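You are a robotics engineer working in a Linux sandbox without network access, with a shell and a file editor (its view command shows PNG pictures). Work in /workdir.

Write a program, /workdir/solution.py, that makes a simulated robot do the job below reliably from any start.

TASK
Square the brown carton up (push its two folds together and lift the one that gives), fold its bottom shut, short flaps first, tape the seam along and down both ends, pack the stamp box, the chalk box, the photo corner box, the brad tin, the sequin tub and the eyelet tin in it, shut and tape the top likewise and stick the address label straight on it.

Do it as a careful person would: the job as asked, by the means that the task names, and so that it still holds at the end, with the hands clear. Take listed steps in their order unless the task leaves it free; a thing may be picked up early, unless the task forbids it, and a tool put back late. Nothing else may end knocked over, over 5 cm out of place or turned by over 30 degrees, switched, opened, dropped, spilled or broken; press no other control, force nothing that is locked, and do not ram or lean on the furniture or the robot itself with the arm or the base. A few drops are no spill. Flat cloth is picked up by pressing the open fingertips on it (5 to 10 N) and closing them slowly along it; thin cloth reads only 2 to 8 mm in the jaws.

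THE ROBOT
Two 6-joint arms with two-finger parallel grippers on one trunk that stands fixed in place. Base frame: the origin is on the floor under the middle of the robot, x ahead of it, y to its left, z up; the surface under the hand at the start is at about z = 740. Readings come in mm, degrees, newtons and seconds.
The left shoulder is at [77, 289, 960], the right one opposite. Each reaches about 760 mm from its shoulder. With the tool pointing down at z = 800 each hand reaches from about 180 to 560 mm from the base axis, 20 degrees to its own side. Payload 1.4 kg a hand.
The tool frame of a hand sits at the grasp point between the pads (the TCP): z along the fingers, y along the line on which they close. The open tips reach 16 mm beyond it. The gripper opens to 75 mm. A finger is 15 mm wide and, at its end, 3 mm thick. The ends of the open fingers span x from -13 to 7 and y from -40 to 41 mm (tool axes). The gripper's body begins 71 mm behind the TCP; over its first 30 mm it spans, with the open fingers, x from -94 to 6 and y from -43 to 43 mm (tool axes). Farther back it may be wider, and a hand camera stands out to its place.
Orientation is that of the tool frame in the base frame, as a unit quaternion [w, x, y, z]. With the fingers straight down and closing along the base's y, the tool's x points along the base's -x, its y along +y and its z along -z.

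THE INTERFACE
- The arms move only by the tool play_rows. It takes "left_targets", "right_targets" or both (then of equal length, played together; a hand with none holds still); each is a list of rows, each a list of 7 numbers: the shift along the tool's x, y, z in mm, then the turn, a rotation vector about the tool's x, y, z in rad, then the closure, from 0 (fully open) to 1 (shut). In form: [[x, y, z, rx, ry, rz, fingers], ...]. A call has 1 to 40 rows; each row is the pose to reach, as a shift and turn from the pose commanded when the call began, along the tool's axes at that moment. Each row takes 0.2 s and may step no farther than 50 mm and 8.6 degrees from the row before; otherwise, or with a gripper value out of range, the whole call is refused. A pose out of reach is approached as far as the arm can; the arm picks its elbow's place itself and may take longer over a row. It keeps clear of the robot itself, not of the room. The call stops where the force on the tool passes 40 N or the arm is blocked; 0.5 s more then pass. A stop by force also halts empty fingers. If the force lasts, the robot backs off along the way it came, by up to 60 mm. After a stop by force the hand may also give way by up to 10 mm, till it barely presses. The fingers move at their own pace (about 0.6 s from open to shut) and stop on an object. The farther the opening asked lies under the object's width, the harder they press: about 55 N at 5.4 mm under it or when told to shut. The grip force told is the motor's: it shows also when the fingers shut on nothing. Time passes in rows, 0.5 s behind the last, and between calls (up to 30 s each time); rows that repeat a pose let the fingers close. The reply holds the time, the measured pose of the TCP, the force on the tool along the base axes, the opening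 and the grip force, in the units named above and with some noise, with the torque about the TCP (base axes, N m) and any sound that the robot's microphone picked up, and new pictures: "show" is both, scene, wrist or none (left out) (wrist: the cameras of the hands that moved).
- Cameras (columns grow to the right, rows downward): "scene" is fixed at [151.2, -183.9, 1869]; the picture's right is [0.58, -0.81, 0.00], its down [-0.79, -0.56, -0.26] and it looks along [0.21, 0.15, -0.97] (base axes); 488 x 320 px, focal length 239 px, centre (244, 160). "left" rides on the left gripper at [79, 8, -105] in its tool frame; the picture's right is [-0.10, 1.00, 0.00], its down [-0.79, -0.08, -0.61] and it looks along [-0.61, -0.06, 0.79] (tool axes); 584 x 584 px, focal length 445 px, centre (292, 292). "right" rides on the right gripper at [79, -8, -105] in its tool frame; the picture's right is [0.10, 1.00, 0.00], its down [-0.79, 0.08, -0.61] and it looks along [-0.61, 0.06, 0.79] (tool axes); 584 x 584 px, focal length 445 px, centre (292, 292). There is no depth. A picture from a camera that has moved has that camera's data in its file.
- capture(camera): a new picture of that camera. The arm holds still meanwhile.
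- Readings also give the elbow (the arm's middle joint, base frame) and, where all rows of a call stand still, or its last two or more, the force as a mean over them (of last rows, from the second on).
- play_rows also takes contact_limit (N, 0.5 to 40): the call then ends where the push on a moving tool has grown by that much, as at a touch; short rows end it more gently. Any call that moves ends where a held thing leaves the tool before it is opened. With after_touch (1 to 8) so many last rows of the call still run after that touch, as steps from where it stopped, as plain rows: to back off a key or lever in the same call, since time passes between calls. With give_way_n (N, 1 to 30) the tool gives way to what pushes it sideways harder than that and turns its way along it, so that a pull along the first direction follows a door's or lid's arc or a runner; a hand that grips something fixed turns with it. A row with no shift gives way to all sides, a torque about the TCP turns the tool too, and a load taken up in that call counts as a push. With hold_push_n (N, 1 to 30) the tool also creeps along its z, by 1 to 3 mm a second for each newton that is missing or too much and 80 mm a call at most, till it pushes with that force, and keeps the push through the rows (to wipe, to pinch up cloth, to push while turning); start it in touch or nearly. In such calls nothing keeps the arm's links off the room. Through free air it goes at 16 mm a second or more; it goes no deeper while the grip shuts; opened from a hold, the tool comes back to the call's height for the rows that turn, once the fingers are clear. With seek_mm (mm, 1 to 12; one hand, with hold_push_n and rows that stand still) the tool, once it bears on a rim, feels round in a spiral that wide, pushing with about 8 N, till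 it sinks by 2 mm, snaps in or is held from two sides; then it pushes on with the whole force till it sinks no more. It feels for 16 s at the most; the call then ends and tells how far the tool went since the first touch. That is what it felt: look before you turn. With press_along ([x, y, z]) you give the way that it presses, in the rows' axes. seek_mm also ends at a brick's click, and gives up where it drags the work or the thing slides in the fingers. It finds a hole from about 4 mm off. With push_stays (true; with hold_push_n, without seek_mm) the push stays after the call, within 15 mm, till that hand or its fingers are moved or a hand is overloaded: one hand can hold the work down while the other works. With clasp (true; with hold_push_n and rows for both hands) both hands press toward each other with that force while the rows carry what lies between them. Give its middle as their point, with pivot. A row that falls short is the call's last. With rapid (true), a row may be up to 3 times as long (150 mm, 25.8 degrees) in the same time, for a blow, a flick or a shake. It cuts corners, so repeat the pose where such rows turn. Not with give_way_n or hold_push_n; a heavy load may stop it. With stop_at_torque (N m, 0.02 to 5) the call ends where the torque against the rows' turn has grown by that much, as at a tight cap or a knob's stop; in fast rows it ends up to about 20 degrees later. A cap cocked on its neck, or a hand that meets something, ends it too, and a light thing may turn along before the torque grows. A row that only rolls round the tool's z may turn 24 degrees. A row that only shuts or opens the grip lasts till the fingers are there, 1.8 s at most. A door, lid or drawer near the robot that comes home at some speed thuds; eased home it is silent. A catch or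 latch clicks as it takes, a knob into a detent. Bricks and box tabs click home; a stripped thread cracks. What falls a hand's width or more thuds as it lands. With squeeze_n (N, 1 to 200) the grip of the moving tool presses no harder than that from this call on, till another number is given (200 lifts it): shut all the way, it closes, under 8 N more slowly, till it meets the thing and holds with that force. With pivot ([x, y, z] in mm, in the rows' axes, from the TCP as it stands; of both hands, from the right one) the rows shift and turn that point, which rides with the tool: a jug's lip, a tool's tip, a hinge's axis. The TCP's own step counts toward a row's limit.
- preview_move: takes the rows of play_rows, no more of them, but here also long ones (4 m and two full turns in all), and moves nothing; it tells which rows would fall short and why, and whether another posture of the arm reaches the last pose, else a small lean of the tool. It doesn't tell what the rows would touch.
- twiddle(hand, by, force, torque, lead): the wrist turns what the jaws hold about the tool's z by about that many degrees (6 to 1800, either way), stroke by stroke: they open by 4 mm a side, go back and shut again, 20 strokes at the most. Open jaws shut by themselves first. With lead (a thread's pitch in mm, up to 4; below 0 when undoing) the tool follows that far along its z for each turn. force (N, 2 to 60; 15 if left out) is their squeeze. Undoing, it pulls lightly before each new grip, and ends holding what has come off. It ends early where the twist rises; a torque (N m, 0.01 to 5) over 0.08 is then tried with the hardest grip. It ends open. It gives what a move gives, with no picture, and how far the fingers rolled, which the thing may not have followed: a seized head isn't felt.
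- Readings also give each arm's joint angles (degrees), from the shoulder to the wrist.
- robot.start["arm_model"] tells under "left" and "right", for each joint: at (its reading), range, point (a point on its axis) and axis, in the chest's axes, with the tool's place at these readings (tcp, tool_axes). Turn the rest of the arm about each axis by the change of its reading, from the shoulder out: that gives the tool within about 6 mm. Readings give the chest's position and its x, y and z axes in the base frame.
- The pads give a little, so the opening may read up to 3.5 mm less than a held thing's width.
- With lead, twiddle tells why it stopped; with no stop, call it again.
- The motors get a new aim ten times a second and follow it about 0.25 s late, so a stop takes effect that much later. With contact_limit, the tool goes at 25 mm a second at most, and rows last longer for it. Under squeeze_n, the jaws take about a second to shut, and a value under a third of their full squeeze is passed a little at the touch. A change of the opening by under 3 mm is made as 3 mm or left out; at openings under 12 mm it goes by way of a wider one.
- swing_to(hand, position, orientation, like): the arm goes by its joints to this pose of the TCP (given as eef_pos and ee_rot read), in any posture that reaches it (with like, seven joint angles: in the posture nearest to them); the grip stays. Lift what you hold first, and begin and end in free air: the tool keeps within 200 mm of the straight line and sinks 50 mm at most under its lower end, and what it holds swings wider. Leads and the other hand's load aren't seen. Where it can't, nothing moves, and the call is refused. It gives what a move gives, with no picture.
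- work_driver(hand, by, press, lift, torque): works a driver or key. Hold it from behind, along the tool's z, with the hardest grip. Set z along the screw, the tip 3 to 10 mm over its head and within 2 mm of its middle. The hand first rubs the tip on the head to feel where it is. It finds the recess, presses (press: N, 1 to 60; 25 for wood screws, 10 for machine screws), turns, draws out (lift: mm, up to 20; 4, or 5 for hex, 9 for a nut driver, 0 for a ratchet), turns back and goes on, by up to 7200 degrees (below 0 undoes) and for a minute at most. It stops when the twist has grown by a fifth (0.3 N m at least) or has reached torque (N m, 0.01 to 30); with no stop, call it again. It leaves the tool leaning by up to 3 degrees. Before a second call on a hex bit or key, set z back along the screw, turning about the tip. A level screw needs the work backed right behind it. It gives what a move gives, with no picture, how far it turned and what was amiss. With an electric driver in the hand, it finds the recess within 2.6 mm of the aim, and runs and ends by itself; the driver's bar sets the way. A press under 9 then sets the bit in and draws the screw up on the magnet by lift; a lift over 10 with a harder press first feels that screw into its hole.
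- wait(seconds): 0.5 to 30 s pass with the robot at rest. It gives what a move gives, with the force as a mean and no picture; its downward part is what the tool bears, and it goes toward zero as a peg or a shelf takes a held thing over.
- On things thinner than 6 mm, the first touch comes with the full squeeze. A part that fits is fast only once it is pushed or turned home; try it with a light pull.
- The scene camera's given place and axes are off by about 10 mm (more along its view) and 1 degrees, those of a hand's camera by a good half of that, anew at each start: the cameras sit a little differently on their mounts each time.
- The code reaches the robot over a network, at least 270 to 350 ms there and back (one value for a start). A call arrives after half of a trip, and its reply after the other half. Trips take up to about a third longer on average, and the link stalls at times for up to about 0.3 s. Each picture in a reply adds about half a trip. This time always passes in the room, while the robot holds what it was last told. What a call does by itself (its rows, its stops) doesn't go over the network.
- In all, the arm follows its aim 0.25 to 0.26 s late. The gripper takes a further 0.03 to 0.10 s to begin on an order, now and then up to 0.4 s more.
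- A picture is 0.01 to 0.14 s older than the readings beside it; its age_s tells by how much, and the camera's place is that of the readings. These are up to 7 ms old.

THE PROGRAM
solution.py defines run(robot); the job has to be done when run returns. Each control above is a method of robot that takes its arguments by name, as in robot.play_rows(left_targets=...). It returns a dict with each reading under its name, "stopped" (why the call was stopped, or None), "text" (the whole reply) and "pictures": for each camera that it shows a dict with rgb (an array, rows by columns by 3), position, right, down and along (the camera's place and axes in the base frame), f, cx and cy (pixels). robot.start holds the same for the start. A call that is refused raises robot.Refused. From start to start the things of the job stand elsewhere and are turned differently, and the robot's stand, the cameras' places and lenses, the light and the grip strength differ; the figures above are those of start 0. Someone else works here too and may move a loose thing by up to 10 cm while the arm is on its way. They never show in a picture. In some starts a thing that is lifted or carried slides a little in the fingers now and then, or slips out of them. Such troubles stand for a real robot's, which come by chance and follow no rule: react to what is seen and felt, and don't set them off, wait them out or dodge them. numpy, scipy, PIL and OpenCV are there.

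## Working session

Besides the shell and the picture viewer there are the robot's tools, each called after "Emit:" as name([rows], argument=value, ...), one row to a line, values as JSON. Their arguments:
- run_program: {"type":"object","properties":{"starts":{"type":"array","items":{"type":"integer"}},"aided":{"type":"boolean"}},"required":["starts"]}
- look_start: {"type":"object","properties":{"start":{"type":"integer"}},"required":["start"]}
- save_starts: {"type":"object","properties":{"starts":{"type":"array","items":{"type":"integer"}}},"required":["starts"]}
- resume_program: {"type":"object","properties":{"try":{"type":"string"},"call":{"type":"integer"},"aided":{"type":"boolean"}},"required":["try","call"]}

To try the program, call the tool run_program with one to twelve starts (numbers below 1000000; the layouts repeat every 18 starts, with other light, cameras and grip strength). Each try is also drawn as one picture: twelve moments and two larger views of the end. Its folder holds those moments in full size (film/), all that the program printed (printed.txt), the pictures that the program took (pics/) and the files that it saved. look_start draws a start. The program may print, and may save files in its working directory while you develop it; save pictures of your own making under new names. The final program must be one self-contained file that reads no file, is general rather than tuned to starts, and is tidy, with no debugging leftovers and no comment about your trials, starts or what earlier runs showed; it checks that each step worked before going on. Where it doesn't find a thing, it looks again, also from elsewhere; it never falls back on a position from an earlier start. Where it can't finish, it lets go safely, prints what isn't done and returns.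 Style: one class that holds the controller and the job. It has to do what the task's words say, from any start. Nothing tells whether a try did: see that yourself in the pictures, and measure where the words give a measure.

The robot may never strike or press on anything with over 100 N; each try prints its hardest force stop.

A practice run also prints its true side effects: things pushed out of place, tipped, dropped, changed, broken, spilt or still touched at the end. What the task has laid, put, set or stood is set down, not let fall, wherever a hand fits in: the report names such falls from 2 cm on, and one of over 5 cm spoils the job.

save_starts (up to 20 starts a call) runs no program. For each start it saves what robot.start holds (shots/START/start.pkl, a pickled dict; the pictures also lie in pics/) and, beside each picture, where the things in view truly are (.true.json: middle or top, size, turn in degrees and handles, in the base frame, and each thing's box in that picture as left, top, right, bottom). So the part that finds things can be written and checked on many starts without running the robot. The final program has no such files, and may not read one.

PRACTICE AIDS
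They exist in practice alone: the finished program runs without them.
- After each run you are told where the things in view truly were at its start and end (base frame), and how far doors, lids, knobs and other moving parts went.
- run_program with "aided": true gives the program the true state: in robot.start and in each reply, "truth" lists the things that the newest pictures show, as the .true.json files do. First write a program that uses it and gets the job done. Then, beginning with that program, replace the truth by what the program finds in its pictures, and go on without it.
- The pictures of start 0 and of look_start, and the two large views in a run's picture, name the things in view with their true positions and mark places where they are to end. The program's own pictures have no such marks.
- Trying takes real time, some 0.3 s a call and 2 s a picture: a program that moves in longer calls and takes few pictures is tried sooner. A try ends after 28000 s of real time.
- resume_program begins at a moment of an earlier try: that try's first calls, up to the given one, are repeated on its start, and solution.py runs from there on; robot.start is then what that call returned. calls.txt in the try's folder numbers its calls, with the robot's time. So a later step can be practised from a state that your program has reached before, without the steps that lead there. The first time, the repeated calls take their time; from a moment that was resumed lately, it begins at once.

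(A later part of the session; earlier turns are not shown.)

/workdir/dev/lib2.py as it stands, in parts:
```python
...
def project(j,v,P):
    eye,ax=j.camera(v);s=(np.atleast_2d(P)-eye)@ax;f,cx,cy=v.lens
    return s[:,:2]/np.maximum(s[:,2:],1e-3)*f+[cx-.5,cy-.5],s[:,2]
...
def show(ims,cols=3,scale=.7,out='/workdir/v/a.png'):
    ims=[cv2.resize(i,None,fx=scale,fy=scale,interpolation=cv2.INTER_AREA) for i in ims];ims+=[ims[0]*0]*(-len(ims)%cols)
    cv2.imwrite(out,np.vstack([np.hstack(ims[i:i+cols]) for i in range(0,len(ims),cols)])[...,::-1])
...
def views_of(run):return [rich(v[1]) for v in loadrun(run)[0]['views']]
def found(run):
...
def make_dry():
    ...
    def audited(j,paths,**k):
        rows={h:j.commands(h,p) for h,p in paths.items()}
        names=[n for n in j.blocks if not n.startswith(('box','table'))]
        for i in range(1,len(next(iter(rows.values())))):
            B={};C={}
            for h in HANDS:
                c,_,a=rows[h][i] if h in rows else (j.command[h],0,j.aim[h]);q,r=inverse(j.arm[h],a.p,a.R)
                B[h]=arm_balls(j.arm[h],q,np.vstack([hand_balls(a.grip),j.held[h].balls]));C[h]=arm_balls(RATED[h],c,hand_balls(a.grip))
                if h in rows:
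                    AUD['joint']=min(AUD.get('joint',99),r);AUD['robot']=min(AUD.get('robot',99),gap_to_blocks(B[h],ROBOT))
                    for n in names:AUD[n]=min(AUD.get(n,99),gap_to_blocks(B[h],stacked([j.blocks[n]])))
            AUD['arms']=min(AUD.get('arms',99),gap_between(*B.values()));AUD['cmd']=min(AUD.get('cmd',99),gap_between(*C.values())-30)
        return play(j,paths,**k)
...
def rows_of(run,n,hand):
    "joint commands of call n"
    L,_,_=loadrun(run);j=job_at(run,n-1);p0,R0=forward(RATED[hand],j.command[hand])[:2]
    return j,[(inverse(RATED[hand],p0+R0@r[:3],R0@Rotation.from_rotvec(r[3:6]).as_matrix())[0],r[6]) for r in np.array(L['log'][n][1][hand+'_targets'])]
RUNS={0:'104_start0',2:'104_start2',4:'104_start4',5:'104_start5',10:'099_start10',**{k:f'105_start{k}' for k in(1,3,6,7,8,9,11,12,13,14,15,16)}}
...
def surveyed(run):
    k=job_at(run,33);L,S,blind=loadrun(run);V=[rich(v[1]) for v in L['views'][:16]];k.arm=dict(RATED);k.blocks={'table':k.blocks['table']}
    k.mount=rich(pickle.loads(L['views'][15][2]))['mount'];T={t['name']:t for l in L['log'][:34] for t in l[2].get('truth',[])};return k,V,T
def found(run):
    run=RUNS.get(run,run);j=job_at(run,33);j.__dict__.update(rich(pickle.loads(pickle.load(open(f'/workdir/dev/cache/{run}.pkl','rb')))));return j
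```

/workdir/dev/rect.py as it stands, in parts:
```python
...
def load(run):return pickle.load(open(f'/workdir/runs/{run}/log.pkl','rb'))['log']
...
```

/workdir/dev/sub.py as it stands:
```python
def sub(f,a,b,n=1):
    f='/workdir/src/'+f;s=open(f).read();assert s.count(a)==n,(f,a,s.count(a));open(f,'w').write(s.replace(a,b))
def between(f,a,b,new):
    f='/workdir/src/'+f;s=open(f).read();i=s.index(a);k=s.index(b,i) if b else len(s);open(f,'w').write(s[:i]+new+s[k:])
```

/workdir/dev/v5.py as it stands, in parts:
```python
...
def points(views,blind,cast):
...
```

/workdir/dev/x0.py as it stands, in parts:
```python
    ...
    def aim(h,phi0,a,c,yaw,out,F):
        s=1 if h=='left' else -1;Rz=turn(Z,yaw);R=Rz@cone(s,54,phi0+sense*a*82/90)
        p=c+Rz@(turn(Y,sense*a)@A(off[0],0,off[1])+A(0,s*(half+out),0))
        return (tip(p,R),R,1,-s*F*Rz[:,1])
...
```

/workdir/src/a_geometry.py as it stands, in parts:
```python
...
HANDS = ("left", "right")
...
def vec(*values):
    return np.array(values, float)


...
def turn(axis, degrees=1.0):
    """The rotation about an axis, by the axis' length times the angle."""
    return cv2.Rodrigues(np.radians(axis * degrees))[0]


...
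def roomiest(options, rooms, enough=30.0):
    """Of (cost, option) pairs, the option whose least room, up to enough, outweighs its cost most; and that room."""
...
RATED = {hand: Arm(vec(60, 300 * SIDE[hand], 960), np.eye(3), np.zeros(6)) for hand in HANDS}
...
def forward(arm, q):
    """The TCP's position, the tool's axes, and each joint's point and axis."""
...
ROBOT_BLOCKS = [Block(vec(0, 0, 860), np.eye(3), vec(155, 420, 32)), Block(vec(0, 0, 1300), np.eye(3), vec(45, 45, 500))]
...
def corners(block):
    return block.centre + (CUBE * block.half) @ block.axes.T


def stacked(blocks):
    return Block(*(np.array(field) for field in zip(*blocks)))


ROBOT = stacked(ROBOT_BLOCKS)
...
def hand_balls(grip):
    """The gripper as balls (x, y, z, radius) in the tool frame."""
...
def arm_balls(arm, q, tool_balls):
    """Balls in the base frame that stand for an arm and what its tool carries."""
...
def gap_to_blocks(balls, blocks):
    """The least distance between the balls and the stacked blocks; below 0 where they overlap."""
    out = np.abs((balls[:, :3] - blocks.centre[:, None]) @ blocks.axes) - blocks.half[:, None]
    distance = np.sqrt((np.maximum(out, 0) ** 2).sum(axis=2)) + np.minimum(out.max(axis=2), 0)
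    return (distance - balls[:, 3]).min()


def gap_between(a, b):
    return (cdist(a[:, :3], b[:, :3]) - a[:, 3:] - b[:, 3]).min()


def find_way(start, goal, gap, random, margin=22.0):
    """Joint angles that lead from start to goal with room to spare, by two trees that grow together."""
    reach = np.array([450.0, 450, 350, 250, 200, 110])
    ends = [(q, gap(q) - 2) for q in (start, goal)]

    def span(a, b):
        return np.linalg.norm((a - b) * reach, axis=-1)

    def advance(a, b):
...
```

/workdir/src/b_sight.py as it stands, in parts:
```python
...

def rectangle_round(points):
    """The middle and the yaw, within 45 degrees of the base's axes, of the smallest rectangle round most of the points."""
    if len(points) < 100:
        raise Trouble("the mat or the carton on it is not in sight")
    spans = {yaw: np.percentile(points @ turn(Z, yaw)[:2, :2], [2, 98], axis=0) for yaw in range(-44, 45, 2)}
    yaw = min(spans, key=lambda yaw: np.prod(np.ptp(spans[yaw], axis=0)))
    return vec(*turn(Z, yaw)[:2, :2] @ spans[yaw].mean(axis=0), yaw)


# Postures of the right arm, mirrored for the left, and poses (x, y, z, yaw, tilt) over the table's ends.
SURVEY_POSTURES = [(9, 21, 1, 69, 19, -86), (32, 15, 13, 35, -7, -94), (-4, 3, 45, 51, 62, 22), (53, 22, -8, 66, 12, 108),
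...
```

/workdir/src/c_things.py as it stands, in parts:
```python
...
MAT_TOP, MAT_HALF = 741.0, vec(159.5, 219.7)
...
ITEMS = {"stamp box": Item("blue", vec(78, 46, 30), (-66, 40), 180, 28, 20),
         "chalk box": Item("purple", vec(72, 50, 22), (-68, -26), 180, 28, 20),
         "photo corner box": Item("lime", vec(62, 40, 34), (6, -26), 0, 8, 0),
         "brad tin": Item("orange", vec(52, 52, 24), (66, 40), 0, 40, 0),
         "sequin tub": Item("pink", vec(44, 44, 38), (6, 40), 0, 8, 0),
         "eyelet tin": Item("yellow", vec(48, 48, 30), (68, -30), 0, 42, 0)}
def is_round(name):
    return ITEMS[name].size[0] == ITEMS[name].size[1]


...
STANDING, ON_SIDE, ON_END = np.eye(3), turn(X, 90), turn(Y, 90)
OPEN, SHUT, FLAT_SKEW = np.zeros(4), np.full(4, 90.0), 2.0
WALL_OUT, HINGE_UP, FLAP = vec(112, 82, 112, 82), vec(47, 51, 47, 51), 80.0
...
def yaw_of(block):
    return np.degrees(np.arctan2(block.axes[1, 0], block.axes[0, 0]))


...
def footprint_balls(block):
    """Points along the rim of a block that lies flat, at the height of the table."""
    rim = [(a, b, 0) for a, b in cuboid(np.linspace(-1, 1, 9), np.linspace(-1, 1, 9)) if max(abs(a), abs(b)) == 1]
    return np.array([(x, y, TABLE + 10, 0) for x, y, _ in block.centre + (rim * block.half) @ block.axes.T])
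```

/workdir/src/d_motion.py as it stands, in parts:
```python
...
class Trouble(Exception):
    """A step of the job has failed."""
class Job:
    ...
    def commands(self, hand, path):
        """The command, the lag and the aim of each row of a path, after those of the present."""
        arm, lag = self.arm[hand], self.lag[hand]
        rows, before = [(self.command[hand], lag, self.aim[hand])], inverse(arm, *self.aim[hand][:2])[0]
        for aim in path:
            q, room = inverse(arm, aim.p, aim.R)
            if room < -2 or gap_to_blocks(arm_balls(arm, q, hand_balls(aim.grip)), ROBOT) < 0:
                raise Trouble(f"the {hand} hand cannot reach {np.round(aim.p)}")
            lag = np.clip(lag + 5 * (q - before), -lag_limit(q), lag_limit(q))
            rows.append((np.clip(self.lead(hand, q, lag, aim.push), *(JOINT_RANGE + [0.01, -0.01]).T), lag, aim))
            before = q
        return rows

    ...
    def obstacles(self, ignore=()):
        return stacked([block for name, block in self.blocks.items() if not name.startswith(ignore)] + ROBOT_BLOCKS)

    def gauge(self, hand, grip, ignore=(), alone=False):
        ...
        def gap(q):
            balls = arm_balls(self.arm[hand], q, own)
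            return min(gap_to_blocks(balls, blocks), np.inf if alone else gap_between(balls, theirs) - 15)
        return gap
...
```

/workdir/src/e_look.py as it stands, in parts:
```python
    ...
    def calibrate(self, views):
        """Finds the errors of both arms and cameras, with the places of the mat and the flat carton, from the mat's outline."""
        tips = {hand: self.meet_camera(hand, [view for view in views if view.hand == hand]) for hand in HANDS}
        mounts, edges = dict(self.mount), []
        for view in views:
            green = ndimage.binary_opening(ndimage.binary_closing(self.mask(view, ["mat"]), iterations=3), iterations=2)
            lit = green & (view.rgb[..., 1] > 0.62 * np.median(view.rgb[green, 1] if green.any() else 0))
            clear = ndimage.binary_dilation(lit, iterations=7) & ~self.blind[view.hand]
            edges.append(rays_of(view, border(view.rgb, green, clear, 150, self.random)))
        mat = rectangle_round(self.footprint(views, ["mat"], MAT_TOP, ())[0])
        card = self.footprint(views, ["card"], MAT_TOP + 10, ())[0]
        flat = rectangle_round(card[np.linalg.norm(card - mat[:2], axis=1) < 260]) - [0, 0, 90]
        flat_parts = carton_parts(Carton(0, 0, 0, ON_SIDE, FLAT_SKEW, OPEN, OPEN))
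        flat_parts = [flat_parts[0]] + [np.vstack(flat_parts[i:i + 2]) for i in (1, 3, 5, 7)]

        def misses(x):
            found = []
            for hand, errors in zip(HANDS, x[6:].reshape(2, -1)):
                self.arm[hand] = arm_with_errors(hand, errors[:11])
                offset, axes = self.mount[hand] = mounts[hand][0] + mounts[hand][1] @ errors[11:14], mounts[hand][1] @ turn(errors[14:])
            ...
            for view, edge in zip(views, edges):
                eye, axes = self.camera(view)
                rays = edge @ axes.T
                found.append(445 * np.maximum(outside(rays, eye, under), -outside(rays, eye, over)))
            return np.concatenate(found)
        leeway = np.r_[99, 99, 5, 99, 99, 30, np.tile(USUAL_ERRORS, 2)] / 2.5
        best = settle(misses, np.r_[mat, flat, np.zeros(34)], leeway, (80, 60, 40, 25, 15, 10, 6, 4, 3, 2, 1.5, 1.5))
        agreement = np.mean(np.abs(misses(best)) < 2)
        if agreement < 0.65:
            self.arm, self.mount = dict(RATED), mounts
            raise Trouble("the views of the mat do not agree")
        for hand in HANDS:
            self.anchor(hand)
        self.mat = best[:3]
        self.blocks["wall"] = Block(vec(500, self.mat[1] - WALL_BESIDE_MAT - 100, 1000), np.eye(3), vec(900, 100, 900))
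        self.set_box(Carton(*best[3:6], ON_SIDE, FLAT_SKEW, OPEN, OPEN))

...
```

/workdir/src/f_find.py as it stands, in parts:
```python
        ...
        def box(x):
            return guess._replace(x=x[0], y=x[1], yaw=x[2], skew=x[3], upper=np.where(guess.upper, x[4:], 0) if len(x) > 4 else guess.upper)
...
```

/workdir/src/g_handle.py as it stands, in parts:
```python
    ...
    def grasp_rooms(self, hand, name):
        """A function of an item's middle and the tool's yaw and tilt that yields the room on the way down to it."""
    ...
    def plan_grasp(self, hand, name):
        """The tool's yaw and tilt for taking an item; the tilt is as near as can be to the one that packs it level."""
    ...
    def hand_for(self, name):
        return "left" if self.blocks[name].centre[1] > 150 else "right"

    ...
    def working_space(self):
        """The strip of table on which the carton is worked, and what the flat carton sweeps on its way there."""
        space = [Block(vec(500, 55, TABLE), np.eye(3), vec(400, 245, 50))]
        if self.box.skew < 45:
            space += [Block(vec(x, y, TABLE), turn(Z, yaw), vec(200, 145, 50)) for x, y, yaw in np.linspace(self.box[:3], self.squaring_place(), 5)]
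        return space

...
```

View /workdir/v/a.png

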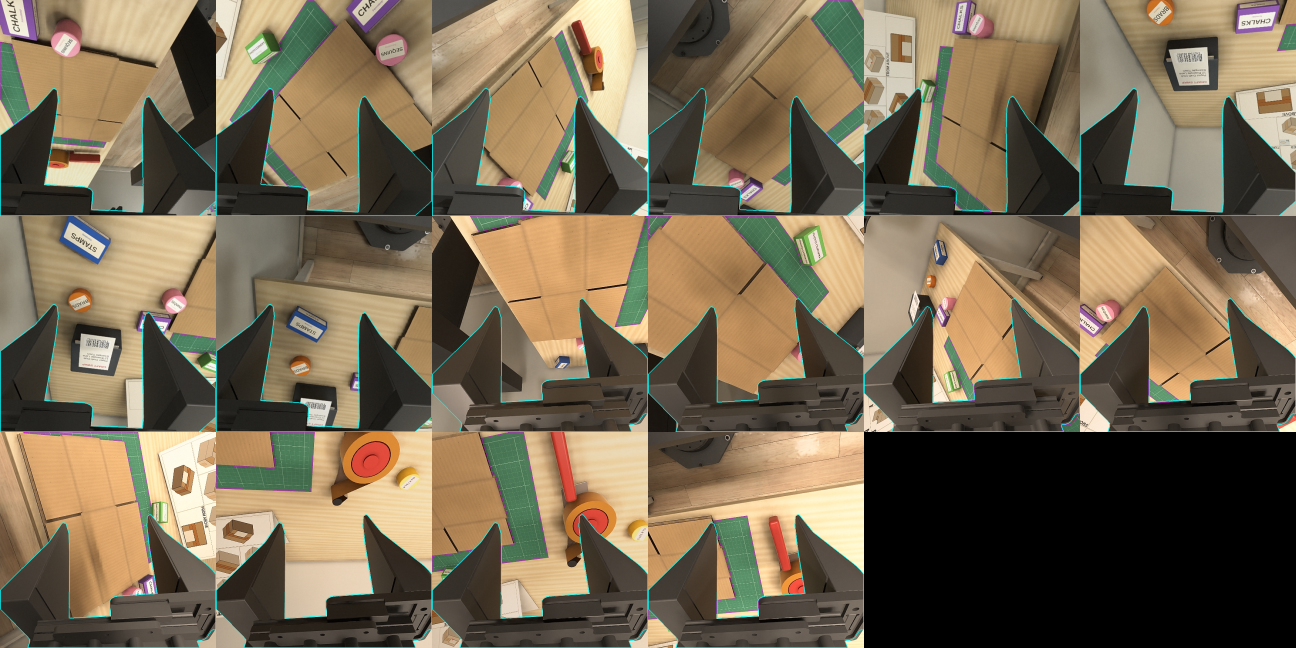

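```bash
cd /workdir/dev; python3 - <<'E'
from sub import *
between('b_sight.py','def rectangle_round','# Postures','''def rectangle_round(points, size):
    """The middle and the yaw, within 45 degrees of the base's axes, of a rectangle of about a size round most of the points."""
    if len(points) < 100:
        raise Trouble("the mat or the carton on it is not in sight")
    spans = {yaw: np.percentile(points @ turn(Z, yaw)[:2, :2], [2, 98], axis=0) for yaw in range(-44, 45, 2)}
    yaw = min(spans, key=lambda yaw: np.linalg.norm(np.ptp(spans[yaw], axis=0) - 0.95 * size))
    return vec(*turn(Z, yaw)[:2, :2] @ spans[yaw].mean(axis=0), yaw)


''')
sub('e_look.py','MAT_TOP, ())[0])\n','MAT_TOP, ())[0], 2 * MAT_HALF)\n')
sub('e_look.py','< 260]) - [0, 0, 90]','< 260], FLAT_SIZE) - [0, 0, 90]')
sub('e_look.py','agreement < 0.65','agreement < 0.7')
sub('c_things.py','OPEN, SHUT, FLAT_SKEW = np.zeros(4), np.full(4, 90.0), 2.0','OPEN, SHUT, FLAT_SKEW, FLAT_SIZE = np.zeros(4), np.full(4, 90.0), 2.0, vec(262, 380)')
E
cat > t7.py <<'E'
exec(open('lib2.py').read())
def settle(m,s,l,sc):print('start',s[:6].round(),end=' ');raise Trouble('')
for k,r in sorted(RUNS.items()):
    j,V,T=surveyed(r);c=found(k) if k!=4 else None
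    try:j.calibrate(V)
    except Trouble:print(k,c and c.mat.round(),c and vec(*c.box[:3]).round())
E
python3 t7.py; python3 t5.py 4 13
```

```text
start [364.  37.  -2. 343.  29. -78.] 0 [373.  40.   0.] [351.  30. -78.]
start [330.   2.   2. 331.  -2. -90.] 1 [323. -11.  -0.] [323. -12. -90.]
start [330.   9.  -2. 303. -42. -96.] 2 [323. -10.   0.] [ 297.  -52. -100.]
start [394.  41.  -4. 317.  38. -78.] 3 [371.  40.   0.] [305.  34. -80.]
start [485. 105.   0. 425.  47. -88.] 4 None None
start [ 428.  -56.    2.  366.  -55. -100.] 5 [424. -60.   0.] [ 370.  -57. -101.]
start [431.  38.   0. 427.  36. -80.] 6 [424.  39.   0.] [423.  36. -80.]
start [474.  87.   0. 488.  62. -72.] 7 [472.  90.  -0.] [487.  61. -74.]
start [ 477.   35.    0.  477.    3. -108.] 8 [473.  40.   0.] [ 475.   10. -107.]
start [381.  -5.   2. 402.  -1. -52.] 9 [373. -10.  -0.] [394.  -5. -52.]
start [419.  40.  -2. 418.  41. -90.] 10 [423.  40.   0.] [424.  40. -90.]
start [369.   3.   4. 441. -29. -90.] 11 [372. -10.  -0.] [443. -33. -90.]
start [ 475.  108.    2.  491.   27. -118.] 12 [473.  91.  -0.] [ 494.   14. -117.]
start [430.  81.   2. 427.  84. -90.] 13 [424.  88.   0.] [424.  88. -90.]
start [ 533.   46.    0.  470.   47. -100.] 14 [523.  41.  -0.] [ 473.   43. -101.]
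start [527.  -3.   0. 472. -37. -72.] 15 [523. -10.   0.] [486. -41. -79.]
start [421.  -3.   0. 424. -13. -98.] 16 [424. -10.  -0.] [430. -20. -99.]
4 ag0.97 mat [472.  90.  -0.] leaf [755. -11.] 11 q0.74 stamp:2/-0 q0.75 chalk:1/0 q0.73 brad :3/0 q0.75 eyele:1/0 q0.74 10s
13 ag0.82 mat [424.  88.   0.] leaf [651.  89.] 1 q0.76 stamp:7/2 q0.78 chalk:9/1 q0.68 photo:4/1 q0.69 eyele:1/0 q0.74 10s
```

```bash
cd /workdir/dev; cat > t8.py <<'E'
exec(open('lib2.py').read())
for k in sorted(RUNS):
    j=found(k);o=[]
    for n in ITEMS:
        b=j.blocks[n];inside=gap_to_blocks(footprint_balls(b),stacked(j.working_space()))<0
        try:g=j.plan_grasp(j.hand_for(n),n);o.append(f"{n[:2]}{'*'*int(inside)}{g[1]-ITEMS[n].tilt:+d}")
        except Trouble:
            alt=[]
            for h in HANDS:
                rooms=j.grasp_rooms(h,n)
                for d in (0,90):
                    yaws=range(-180,180,10) if is_round(n) else (yaw_of(b)+d,yaw_of(b)+d+180)
                    g,r=roomiest([(0,(y,t)) for y in yaws for t in range(-12,76,3)],lambda g:rooms(b.centre,*g),14);alt.append(f'{h[0]}{d}:{g[0]:.0f},{g[1]},r{r:.0f}')
            o.append(f"{n[:2]}{'*'*int(inside)} FAIL {b.centre[:2].round()} "+' '.join(alt))
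    print(k,*o)
j,rows=rows_of('104_start0',53,'right')
for q,g in rows[8:18]:print(np.degrees(q),forward(RATED['right'],q)[0],round(gap_to_blocks(arm_balls(RATED['right'],q,hand_balls(g)),ROBOT)))
E
python3 t8.py
```

```text
0 st*-1 ch*-1 ph*+1 br-1 se+19 ey+0
1 st FAIL [ 217. -314.] l0:275,33,r-2 l90:365,42,r-159 r0:275,-12,r2 r90:365,-12,r-4 ch-13 ph+1 br-1 se+1 ey+0
2 st FAIL [ 202. -379.] l0:324,63,r-18 l90:234,75,r-22 r0:324,-12,r-4 r90:414,-12,r-6 ch*-1 ph*+1 br-1 se+1 ey+0
3 st-1 ch* FAIL [ 582. -211.] l0:285,72,r-38 l90:375,75,r-139 r0:105,-12,r-23 r90:375,12,r14 ph+1 br-1 se+1 ey+6
4 st-1 ch*+2 ph*+52 br-1 se*+1 ey+0
5 st-1 ch-1 ph* FAIL [588.   2.] l0:284,57,r14 l90:374,45,r14 r0:104,75,r-86 r90:374,39,r14 br-1 se+13 ey*+0
6 st-1 ch-1 ph*+1 br-4 se+1 ey+0
7 st*-1 ch*-1 ph*+31 br-1 se+1 ey FAIL [710. 351.] l0:60,66,r-14 l90:60,66,r-14 r0:50,72,r-292 r90:50,72,r-292
8 st*-1 ch-1 ph FAIL [ 496. -489.] l0:7,75,r-434 l90:277,72,r-279 r0:7,0,r-5 r90:277,42,r14 br-1 se+1 ey+3
9 st-4 ch-1 ph*+1 br-1 se+1 ey+0
10 st*-1 ch*-1 ph+19 br-1 se+1 ey+0
11 st-40 ch-1 ph+1 br-1 se+1 ey+0
12 st-1 ch-1 ph+1 br-1 se*+1 ey+6
13 st*-1 ch*-1 ph+1 br-1 se*-14 ey+9
14 st-1 ch* FAIL [ 472. -188.] l0:325,51,r-5 l90:235,75,r-124 r0:325,51,r-5 r90:415,-12,r14 ph*+4 br-1 se+1 ey+3
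15 st-1 ch FAIL [ 635. -282.] l0:272,75,r-184 l90:362,75,r-202 r0:272,0,r-94 r90:362,24,r14 ph+1 br-1 se+10 ey+0
16 st-22 ch-1 ph+34 br-1 se*+13 ey+0
[  5.9  -9.8  53.9  37.9   7.7 -21.7] [ 244.5 -274.6  848.6] 41
[  5.8  -9.5  53.6  38.3   5.9 -16.1] [ 242.3 -276.6  848.6] 44
[  5.7  -9.1  53.4  38.7   4.  -10.5] [ 240.5 -278.3  848.6] 47
[ 5.6 -8.7 53.2 39.2  2.1 -4.9] [ 239.1 -279.9  848.6] 49
[ 5.5 -8.4 52.9 39.6  0.3  0.7] [ 238.1 -281.5  848.6] 50
[ 5.4 -8.  52.7 40.  -1.6  6.3] [ 237.5 -282.9  848.5] 51
[ 5.3 -7.6 52.4 40.4 -3.5 11.9] [ 237.4 -284.4  848.3] 50
[ 5.2 -7.3 52.2 40.9 -5.3 17.4] [ 237.7 -286.   848.1] 49
[ 5.2 -6.9 52.  41.3 -7.2 23. ] [ 238.4 -287.5  847.8] 48
[ 5.2 -6.5 51.7 41.7 -9.1 28.6] [ 239.5 -289.1  847.5] 45
```

```bash
cd /workdir/dev; python3 - <<'E'
from sub import *
sub('a_geometry.py','''def find_way(''','''def gap_to_robot(arm, balls):
    """How clear an arm's balls are of the robot's body, and its hand of its own shoulder and upper arm."""
    upper = np.vstack([balls[-4:] + [0, 0, 0, 15], [*(arm.base + 15 * X), 62]])
    return min(gap_to_blocks(balls, ROBOT), gap_between(balls[:-14], upper))


def find_way(''')
sub('d_motion.py','gap_to_blocks(arm_balls(arm, q, hand_balls(aim.grip)), ROBOT) < 0','gap_to_robot(arm, arm_balls(arm, q, hand_balls(aim.grip))) < -3')
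sub('d_motion.py','if not name.startswith(ignore)] + ROBOT_BLOCKS)','if not name.startswith(ignore)])')
sub('d_motion.py','return min(gap_to_blocks(balls, blocks), np.inf if alone else gap_between(balls, theirs) - 15)','return min(gap_to_blocks(balls, blocks), gap_to_robot(self.arm[hand], balls), np.inf if alone else gap_between(balls, theirs) - 15)')
E
sed -i "s/gap_to_blocks(B\[h\],ROBOT)/gap_to_robot(j.arm[h],B[h])/" lib2.py
python3 - <<'E'
import re
s=open('/workdir/dev/x0.py').read()
for n in('long_aims','fold_long','gun_axes','gun_aim','roller_at'):
    m=list(re.finditer(r'^def '+n+r'\(.*?(?=^def |\Z)',s,re.S|re.M));print(m[-1].group(0) if m else 'no '+n)
E
cat e34.py e41.py an11.py
```

```text
def long_aims(c,b,al,rho=60,off=0,F=0,tilt=25,dn=0):
    "c: centre of the rim at the long flaps' hinges"
    Rz=turn(Z,b);o={};a=np.radians(al)
    for h,s in(('left',1),('right',-1)):
        R=down(b,tilt if s>0 else 40,-s*np.interp(al,[0,90],[40,30]))
        p=c+Rz@(A(0,s*82,0)+rho*A(0,-s*np.sin(a),np.cos(a))+(4+off)*A(0,s*np.cos(a),np.sin(a)))
        o[h]=(tip(p,R),R,1,F*Rz@A(0,-s*np.cos(a),-np.sin(a))-dn*Z)
    return o

def fold_long(j,c,b,first=10):
    S=lambda a,**k:long_aims(c,b,a,rho=66,**k)
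    for h in HANDS:j.contact[h]=FINGERTIP
    for h,a in S(first,off=25).items():j.travel(h,*a[:3])
    way(j,S(first,off=0),S(25,F=2),S(40,F=4),speed=40,show='scene');say(j,'40')
    way(j,*[S(a,F=F) for a,F in((50,4.5),(60,4.5),(75,4.5),(90,4.5))],speed=40,rest=2,show='scene');say(j,'long')
    hold(j,10)
    way(j,S(70,F=3),S(45),S(30),speed=60,show='scene');say(j,'rest')
    n=turn(Z,b)@Y
    j.move(**{h:[(j.aim[h].p+k*30*n+70*Z,)] for h,k in(('left',1),('right',-1))},speed=100)

def gun_axes(beta,psi):
    s=turn(Z,beta)@X;c,sn=np.cos(np.radians(psi)),np.sin(np.radians(psi))
    gx=c*s+sn*Z;gy=sn*s-c*Z
    return np.column_stack([gx,gy,np.cross(gx,gy)])

def gun_aim(j,roller,beta,psi,push=NO_PUSH):
    Rg=gun_axes(beta,psi);gp,gR=j.grasp
    return (roller+Rg@(gp-ROLLER),Rg@gR,1,push)

def roller_at(j,hand='left'):
    p,R=j.pose(hand);gp,gR=j.grasp
    return p+R@gR.T@(ROLLER-gp)
GUN_BALLS=np.array([(x,0,0,20) for x in(-45,-15,15,45)]+[(130+30*np.cos(a),25.5+30*np.sin(a),z,27) for a in np.arange(8)*np.pi/4 for z in(-8,8)]+[(x,y,z,r) for x,y,r in((235,-32.5,14),(222,-15,11),(205,-12,18)) for z in(-17,0,17)],float)

def experiment(j):
    c,b=A(388,15,841),-61;yaw=b+90
    rest_pose(j,'right')
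    for k in(0,2):rest_pose(j,crease2(j,k,c,b,845))
    set_box(j,c,b,short=(20,20))
    S=lambda a,**k:short_aims(c,yaw,a,**k)
    for h in HANDS:j.contact[h]=FINGERTIP
    for h in('right','left'):j.travel(h,*S(10,off=18)[h][:3])
    way(j,*[S(a) for a in np.linspace(10,150,11)],speed=80,rest=2,show='scene',exact=True);say(j,'150');hold(j,60)
    way(j,*[S(a) for a in np.linspace(150,75,5)],speed=80,show='scene');say(j,'rest')
    s=turn(Z,yaw)@Y
    j.move(**{h:[(j.aim[h].p+k*40*s+90*Z,)] for h,k in(('left',1),('right',-1))},speed=100)
    set_box(j,c,b,short=(85,85))
    j.travel('left',A(270,330,975),down(0,5))
    drag2(j,c,b,A(420,100,0),32,845)
def experiment(j):
    c,b=btruth(j,A(415,100,0),32);set_box(j,c,b,short=(85,85))
    drag2(j,c,b,A(412,20,0),27,845)
    c,b=btruth(j,A(412,20,0),b);set_box(j,c,b,short=(85,85))
    rest_pose(j,'left');rest_pose(j,'right')
    for k in(1,3):rest_pose(j,crease2(j,k,c,b,845))
    c,b=btruth(j,c,b);set_box(j,c,b,short=(85,85),long=(18,18))
    c[2]=845;fold_long(j,c,b)
    c,b=btruth(j,c,b);set_box(j,c,b,short=(85,85),long=(53,53))
    j.travel('right',A(400,-280,1000),down(50,50),0)
    take_gun(j,A(316,543,769)+turn(Z,90)@A(-93.5,-18,0),90)
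    j.note(j.robot.capture(camera='scene'));print('TAPE FROM',j.robot.n)
    c[2]=847;tape_seam(j,c,b)
    set_box(j,c,b,short=(90,90),long=(90,90))
    j.travel('right',A(300,-300,950),down(0,20),0)
    j.travel('left',j.aim['left'].p+A(-60,80,60),j.aim['left'].R)
    put_gun(j,A(332,459,769),91)
    look(j,'right',c-114*turn(Z,b)@X-30*Z,260,60,45)
    look(j,'left',c+114*turn(Z,b)@X-30*Z,260,-100,50)
FW=7;HP=11;HS=25;HT=60
exec(open('lib.py').read())
j=state('089',40);gR=j.grasp[1]
def setg(x):
    gp=A(x,0,-10);j.grasp=(gp,gR);j.load['left']=(4.5,gR.T@(A(90,12,0)-gp));j.contact['left']=gR.T@(ROLLER-gp);j.carried['left']=np.c_[(GUN_BALLS[:,:3]-gp)@gR,GUN_BALLS[:,3]]
j.contact['right']=FINGERTIP;j.trim={h:np.zeros(6) for h in HANDS}
RB=stacked(ROBOT_BLOCKS)
def cmd(h,a):
    q,room=inverse(h,a[0],a[1]);qc=j.lead(h,q,np.zeros(6),a[3]);r=np.degrees(min((qc-JOINT_RANGE[:,0]).min(),(JOINT_RANGE[:,1]-qc).min()));return q,qc,min(room,r)

BOXB=np.array([(x,y,z,1) for x in np.linspace(-114,114,7) for y in np.linspace(-84,84,5) for z in(745,)],float)
def ev(x,top,endpsi,edge,det=False):
    c=A(x[0],x[1],top);b=x[2];s=turn(Z,b)@X;Q=turn(Y,25)
    LF=stacked([Block(A(edge,40,740)+Q@A(30,0,132),Q,A(30,210,132))])
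    G=lambda ds,dz,psi,Fs=0,Fz=0:gun_aim(j,c+ds*s+dz*Z,b,psi,Fs*s+Fz*Z)
    R=down(b+x[4],x[5]);H=(tip(c+x[3]*s+4*Z,R),R,.5,-10*Z)
    qh,qhc,rh=cmd('right',H);Bh=arm_balls('right',qh,hand_balls(.5));Bhc=arm_balls('right',qhc,hand_balls(.5))
    p_,R_,pts,ax=forward('right',qh);Jv=np.cross(ax,p_-pts);give=np.sum(np.cross(p_+R_@FINGERTIP-pts,-Z)*ax,axis=1)/STIFFNESS;lag=np.sign(give)*lag_limit(qh)*(np.abs(give)>1e-3)
    Fm=max([F for F in np.arange(4,20,.1) if np.linalg.norm((lag+F*give)@Jv)<64+3.4*F] or [3])
    H=(tip(c+x[3]*s+4*Z,R),R,.5,-min(Fm,14)*Z);qh,qhc,rh=cmd('right',H);Bhc=arm_balls('right',qhc,hand_balls(.5))
    rooms=[rh];arm=[];plat=[];gun=[];lf=[gap_to_blocks(np.c_[BOXB[:,:3]@turn(Z,b).T+A(x[0],x[1],0),BOXB[:,3]],LF),gap_to_blocks(Bh,LF)]
    for i,a in enumerate([G(-142,-48,x[6]),G(-126,-48,x[6],4),G(-126,6,x[6],3),G(-80,12,min(x[6],-76),0,-7),G(126,10,-125,0,-4),G(126,-15,endpsi,-5),G(126,-50,endpsi,-5)]):
        q,qc,r=cmd('left',a);rooms.append(r);B=arm_balls('left',q,np.vstack([hand_balls(1),j.carried['left']]));plat.append(gap_to_blocks(B,RB));lf.append(gap_to_blocks(B,LF))
        if i<4:arm.append(gap_between(arm_balls('left',qc,hand_balls(1)),Bhc)-45);gun.append(gap_between(B,Bh)-10)
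    if det:print('   room',np.round(rooms),'plat',np.round(plat[:3]),'arm',np.round(arm),'gun',np.round(gun),'F',round(Fm,1),'leaf',round(lf[0]),round(min(lf[1:])))
    return min(2*min(rooms),min(plat),min(arm),min(gun),min(lf),3*(Fm-6))-max(0,abs(x[4])-55)-max(0,x[3]-90)-max(0,x[5]-62)-max(0,-88-x[6])
setg(28)
if __name__=='__main__':
 for edge in(510,600,700):
  for top in(847,926):
    for endpsi in(-145,):
        x,t=max((climb(lambda x:ev(x,top,endpsi,edge),(400,y0,b0,50,40,55,-75),(30,50,12,30,12,8,8),np.random.default_rng(b0),18) for b0,y0 in((5,-50),(25,0),(45,150))),key=lambda o:o[1])
        print(edge,top,endpsi,x,round(t));ev(x,top,endpsi,edge,True)
```

```bash
cd /workdir/dev; cat e39.py e40.py; cat ../runs/098*/printed.txt | cut -c1-170 | tail -48; ls ../runs/098*/pics | tail -3
```

```text
def lab_axes(az,pitch,side=1):
    z=turn(Z,az)@A(np.cos(np.radians(pitch)),0,-np.sin(np.radians(pitch)));return frame(z,x=side*turn(Z,az)@Y)
def lsay(j,tag):
    T=truth(j);say(j,tag,('right',),False)
    for n,t in T.items():
        if 'label' in n:print('   ',n,{k:v for k,v in t.items() if k not in('name','box','picture')})
def experiment(j):
    c,b=A(425,108,847),30
    set_box(j,c,b,short=(90,90),long=(90,90))
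    L=A(545,-358,815);lip=L-33*X
    look(j,'left',lip,420,-100,25)
    R=lab_axes(0,25,SIDE);p=tip(lip-5*X,R)
    j.travel('right',p-55*X,R,.4)
    j.go('right',p-25*X,speed=60,rest=3,exact=True)
    j.go('right',p,speed=40,rest=3,exact=True,show='both');lsay(j,'at')
    j.note(j.robot.capture(camera='left'))
    j.go('right',grip=1,rest=5,squeeze_n=200,show='scene');lsay(j,'shut')
    j.go('right',p+A(-10,0,15),speed=30,rest=3,show='scene');lsay(j,'lift')
    j.note(j.robot.capture(camera='left'))
    j.go('right',p+A(-40,0,50),speed=30,rest=3,show='scene');lsay(j,'lift')
    j.note(j.robot.capture(camera='left'))
    j.go('right',p+A(-70,0,110),speed=40,rest=3,show='both');lsay(j,'lift')
    j.note(j.robot.capture(camera='left'))
SIDE=-1
def lab_axes(az,pitch,side=-1):
    z=turn(Z,az)@A(np.cos(np.radians(pitch)),0,-np.sin(np.radians(pitch)));return frame(z,x=side*turn(Z,az)@Y)
def experiment(j):
    c,b=A(425,108,847),30;s=turn(Z,b)@X;n=turn(Z,b)@Y
    def lsay(tag):
        T=truth(j);t=T.get('address label');p,R=j.pose('right');e=p+R@FINGERTIP-c
        print(j.robot.n,tag,'tip',A(e@s,e@n,e[2]),'label',t and (A((A(*t['centre'])-c)@s,(A(*t['centre'])-c)@n),t['yaw'],t['tilt'],t['foot_top_z']),T.get('carton',{}).get('centre'))
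    R=lab_axes(b,30);G=lambda ds,dz,g=1:(tip(c+ds*s-38*n+dz*Z,R),R,g)
    j.travel('left',A(380,330,1000),down(-30,30),1)
    j.carried['right']=np.array([(x,0,z,12) for x in(-30,0,30) for z in(20,50,80,105)],float)
    j.travel('right',*G(-35,110),show='scene');lsay('over');j.carried['right']=np.zeros((0,4))
    j.move(right=[G(-30,75)],speed=50,rest=3,exact=True,show='scene');lsay('low')
    for ds,dz in((-26,55),(-33,35),(-39,18),(-40,7)):
        j.move(right=[G(ds,dz)],speed=40,rest=2,show='scene');lsay('lay')
    RL=down(-40,35);P=lambda ds,dz,F=0,dn=-38:(tip(c+ds*s+dn*n+dz*Z,RL),RL,.8,-F*Z)
    j.travel('left',*P(35,45)[:3],show='both');lsay('left over')
    j.move(left=[P(35,5),P(35,0,5)],speed=40,rest=3,exact=True,show='both');lsay('pressed')
    j.move(right=[G(-40,9,.85)],rest=4,show='scene');lsay('open')
    for ds,dz in((-50,8),(-60,8),(-80,10),(-110,30)):
        j.move(right=[G(ds,dz,.85)],speed=30,rest=2,show='scene');lsay('back')
    j.note(j.robot.capture(camera='left'))
    j.travel('right',A(330,-250,950),down(0,20),0)
    j.move(left=[P(35,15),P(-10,15),P(-10,0,4),P(-48,0,4),P(-48,50)],speed=40,rest=1,show='both');lsay('smoothed')
    look(j,'left',c,260,-50,60)
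[22 crease3] t=977 | r p[429.  -1. 884.] e[0.3 1.9 0. ] er0.4 F[ -4. -10.   6.] w3
      bT:45 bW:90 fB:90 fT:17 lT:86 lW:90 rT:87 rW:90 carton[372.0, 108.0, 794.0] y28.0 t90
[25 free] t=984 | r p[407. -17. 951.] e[1.6 4.8 4.5] er1.1 F[ 2.  2. -3.] w38
      bT:19 bW:90 fB:90 fT:17 lT:84 lW:90 rT:84 rW:90 carton[369.0, 108.0, 794.0] y29.0 t90
box [408.8  36.3 794. ] 29.0
[30 40] t=999 | l p[379.  78. 912.] e[-0.1 -0.7  2.1] er0.6 F[-6.  7.  2.] w0 | r p[424. -15. 908.] e[-2.8 -1.7 -0.5] er1.2 F[ 8. -2.  2.] w0
      bT:39 bW:90 fB:90 fT:37 lT:86 lW:90 rT:86 rW:90 carton[370.0, 109.0, 794.0] y29.0 t90
[31 long] t=1002 | l p[391.  54. 862.] e[-1.2 -0.2  0.3] er0.3 F[-5.  6.  5.] w0 | r p[411.  13. 860.] e[-1.6  1.7  0.9] er0.7 F[ 1. -1.  8.] w0
      bT:90 bW:90 fB:90 fT:90 lT:90 lW:90 rT:90 rW:90 carton[370.0, 109.0, 794.0] y29.0 t90
[33 rest] t=1016 | l p[372.  87. 913.] e[-2.3 -0.9 -2.5] er0.2 F[ 6. -5. -1.] w0 | r p[433. -22. 914.] e[ 1.8 -0.4 -0.2] er0.4 F[-3.  0. -3.] w0
      bT:53 bW:90 fB:90 fT:53 lT:87 lW:90 rT:87 rW:90 carton[370.0, 109.0, 794.0] y29.0 t90
box [409.8  37.3 794. ] 29.0
TAPE FROM 41
grasp [ 24.7   0.  -10.3] [ 16.1  -1.9 -16.6]
[44 holder] s-151 n6 z-53 F -2 -8 90.0 90.0 90.3 90.3 [370.0, 109.0, 794.0] 29.0 90
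[44 ] t=1052 | r p[426.  38. 857.] e[-3.9  2.2 -2.3] er0.9 F[-1. -0. 13.] w45
[45 near] s-140 n0 z-42 F -2 -12 90.0 90.0 90.3 90.3 [370.0, 109.0, 794.0] 29.0 90
  TEXT 46 heard: rip
[46 wall] s-120 n2 z-42 F -7 -10 90.0 90.0 90.2 90.3 [370.0, 109.0, 794.0] 29.0 90
[46 ] t=1057 | r p[422.  39. 857.] e[-8.   3.7 -2.4] er1.9 F[ 1.  0. 12.] w45
  TEXT 47 heard: rip
[47 up] s-107 n6 z-11 F -7 -12 90.0 90.0 90.1 90.3 [382.0, 116.0, 794.0] 28.0 90
  TEXT 48 heard: rip
[48 up] s-72 n6 z15 F -1 -10 90.0 90.0 90.1 90.3 [382.0, 116.0, 794.0] 28.0 90
  TEXT 49 heard: rip
[49 top] s-69 n9 z8 F -4 -1 90.0 90.0 90.1 90.3 [382.0, 116.0, 794.0] 28.0 90
[50 holder off] s-69 n10 z8 F -4 -1 90.0 90.0 90.0 90.3 [382.0, 116.0, 794.0] 28.0 90
  TEXT 52 heard: rip, rip, rip, rip, rip
[53 along] s84 n4 z5 F -10 1 90.0 90.0 90.0 90.2 [382.0, 116.0, 794.0] 28.0 90
  TEXT 55 heard: rip
[55 edge] s100 n2 z6 F -11 -1 89.9 89.9 90.0 90.2 [382.0, 116.0, 794.0] 28.0 90
[56 edge] s111 n2 z6 F -12 -1 89.9 89.9 90.0 90.2 [382.0, 116.0, 794.0] 28.0 90
[57 edge] s118 n2 z6 F -12 -1 89.9 89.9 90.0 90.2 [382.0, 116.0, 794.0] 28.0 90
  TEXT 58 heard: rip
[58 edge] s134 n5 z-2 F -11 -3 89.9 89.9 90.0 90.2 [382.0, 116.0, 794.0] 28.0 90
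  TEXT 59 heard: rip
[59 wall] s123 n5 z-20 F 4 -0 89.8 89.8 90.0 90.1 [376.0, 113.0, 794.0] 28.0 90
  TEXT 60 heard: rip
[60 down] s123 n4 z-42 F 6 0 89.8 89.8 90.0 90.1 [377.0, 113.0, 794.0] 28.0 90
[61 light] s124 n3 z-43 F -2 -1 89.8 89.8 90.0 90.1 [377.0, 113.0, 794.0] 28.0 90
[62 cut-142] s125 n3 z-38 F 17 -8 89.8 89.8 90.0 90.1 [377.0, 113.0, 794.0] 28.0 90
[63 cut-137] s125 n3 z-39 F 16 -7 89.8 89.8 90.0 90.1 [377.0, 113.0, 794.0] 28.0 90
[64 cut-132] s125 n2 z-39 F 15 -7 89.8 89.8 90.0 90.0 [377.0, 113.0, 794.0] 28.0 90
  TEXT 65 heard: snap
[65 cut-127] s128 n1 z-39 F 15 -6 89.7 89.7 90.0 90.0 [377.0, 113.0, 794.0] 28.0 90
[66 away] s157 n1 z-42 F -13 -3 89.7 89.7 90.0 90.0 [377.0, 113.0, 794.0] 28.0 90
[ 60.  45. 260.   0.] 30
[-100.    50.1  259.7    6.7] 30
410_right.png
411_left.json
411_left.png
```

```bash
cd /workdir/dev; python3 - <<'E'
import re
s=open('/workdir/dev/x0.py').read()+open('/workdir/dev/x1.py').read()
for n in('regrasp_truth','take_gun'):
    m=list(re.finditer(r'^def '+n+r'\(.*?(?=^def |^[A-Z]|\Z)',s,re.S|re.M));print(m[-1].group(0) if m else 'no '+n)
E
grep -h "^grasp" ../runs/0[6-9]*/printed.txt | tail -12; cat ../runs/098*/calls.txt | tail -32 | head -14
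```

```text
def regrasp_truth(j):
    g=truth(j)['red tape gun'];p,R=j.pose('left');gp,gR=j.grasp;Rg=R@gR.T
    gp=Rg.T@(p-A(*g['centre']))+A(93.5,18,0);print('grasp',j.grasp[0],gp);j.grasp=(gp,gR)
    j.load['left']=(4.5,gR.T@(A(90,12,0)-gp));j.contact['left']=gR.T@(ROLLER-gp)
    j.carried['left']=np.c_[(GUN_BALLS[:,:3]-gp)@gR,GUN_BALLS[:,3]]

def take_gun(j,h,yaw,hand='left'):
    Rg=turn(Z,yaw);gp=A(25,0,-9);R=Rg@down(180);p=h+Rg@gp
    j.travel(hand,p+70*Z,R,0.25);j.go(hand,p,speed=80);j.go(hand,grip=1,rest=5)
    p,R=j.pose(hand);gp=Rg.T@(p-h);gp[1]=0;gR=down(180);j.grasp=(gp,gR)
    j.load[hand]=(4.5,gR.T@(A(90,12,0)-gp));j.contact[hand]=gR.T@(ROLLER-gp)
    j.blocks.pop('gun',None)
    j.go(hand,j.aim[hand].p+70*Z,speed=100)
    j.carried[hand]=np.c_[(GUN_BALLS[:,:3]-gp)@gR,GUN_BALLS[:,3]]

grasp [ 24.1   0.  -11.2] [ 12.1  -3.1 -16.1]
grasp [ 25.1   0.  -10.2] [ 16.    0.1 -15.2]
grasp [ 25.1   0.  -10.2] [ 16.6  -0.  -15.1]
grasp [ 24.8   0.  -10. ] [ 16.5  -1.6 -15.4]
grasp [ 24.8   0.  -10. ] [ 16.2  -1.8 -14.9]
grasp [ 24.7   0.  -10.3] [ 16.1  -1.9 -16.6]
312 1051.6 s play_rows
313 1053.9 s play_rows
314 1056.8 s play_rows
315 1059.5 s play_rows
316 1061.5 s play_rows
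317 1065.8 s play_rows
318 1069.9 s play_rows
319 1073.6 s play_rows
320 1082.6 s play_rows
321 1083.6 s play_rows
322 1087.5 s play_rows
323 1089.4 s play_rows
324 1091.2 s play_rows
325 1093.1 s play_rows
```

View /workdir/runs/098_start10/film.png

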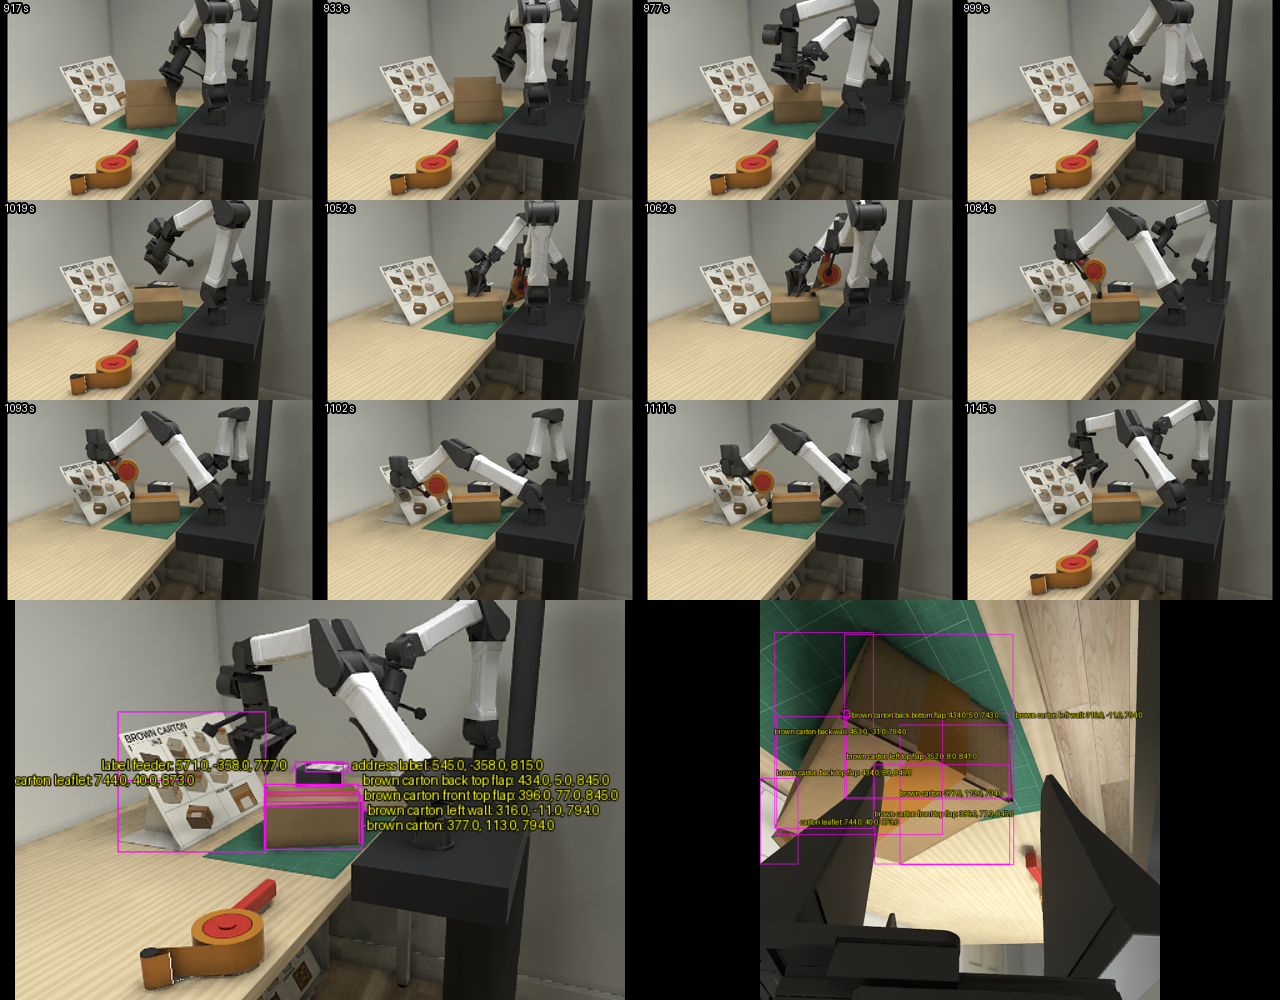

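```bash
cd /workdir; ls v | head -50; python3 - <<'E'
import json
d=json.load(open('/workdir/start0/pics/000_scene.json'));print(d.keys())
import glob
for f in glob.glob('/workdir/shots/10/pics/*.true.json'):
    d=json.load(open(f));print({k:(v if k!='things' else [t for t in v if 'label' in t['name'] or 'goal' in t['name']]) for k,v in d.items()})
E
```

```text
a.png
scenes0.png
scenes1.png
dict_keys(['position', 'right', 'down', 'along', 'f', 'cx', 'cy', 'age_s'])
{'time_s': 0.0, 'things': [{'name': 'address label', 'centre': [545.0, -358.0, 815.0], 'size': [76.0, 114.0, 0.0], 'yaw': -90.0, 'tilt': 0, 'foot_top_z': [814.0, 816.0], 'box': [232, 130, 266, 137]}]}
{'time_s': 0.0, 'things': [{'name': 'address label', 'centre': [545.0, -358.0, 815.0], 'size': [76.0, 114.0, 0.0], 'yaw': -90.0, 'tilt': 0, 'foot_top_z': [814.0, 816.0], 'box': [0, 306, 77, 375]}]}
{'time_s': 0.0, 'things': [{'name': 'address label', 'centre': [545.0, -358.0, 815.0], 'size': [76.0, 114.0, 0.0], 'yaw': -90.0, 'tilt': 0, 'foot_top_z': [814.0, 816.0]}]}
```

```bash
cd /workdir/dev; cat > t9.py <<'E'
exec(open('lib2.py').read())
best=[]
for k in (1,3,12,2,9,14):
    j=found(k);b=j.blocks['leaflet'];C=corners(b)[:4]
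    for v in views_of(RUNS[k])[:16]:
        W,H=840,584;u,w=np.meshgrid(np.linspace(1,-1,W),np.linspace(1,-1,H));P=b.centre+np.c_[-np.ones(W*H),u.ravel(),w.ravel()]*b.half@b.axes.T
        uv,z=project(j,v,P);ok=(z>30)&(uv>0).all(1)&(uv<583).all(1);ok[ok]=~j.blind[v.hand][uv[ok,1].astype(int),uv[ok,0].astype(int)]
        im=cv2.remap(v.rgb,uv[:,0].reshape(H,W).astype('f'),uv[:,1].reshape(H,W).astype('f'),cv2.INTER_CUBIC);ok=ok.reshape(H,W)
        best.append((ok[H//2:,W//2:].mean()/z.mean()**.5,im*ok[...,None]))
best.sort(key=lambda a:-a[0]);show([b[1] for b in best[:2]],2,.7)
E
python3 t9.py
```

```text
Traceback (most recent call last):
  File "/workdir/dev/t9.py", line 7, in <module>
    uv,z=project(j,v,P);ok=(z>30)&(uv>0).all(1)&(uv<583).all(1);ok[ok]=~j.blind[v.hand][uv[ok,1].astype(int),uv[ok,0].astype(int)]
                                                                        ~~~~~~~^^^^^^^^
KeyError: 'left'
```

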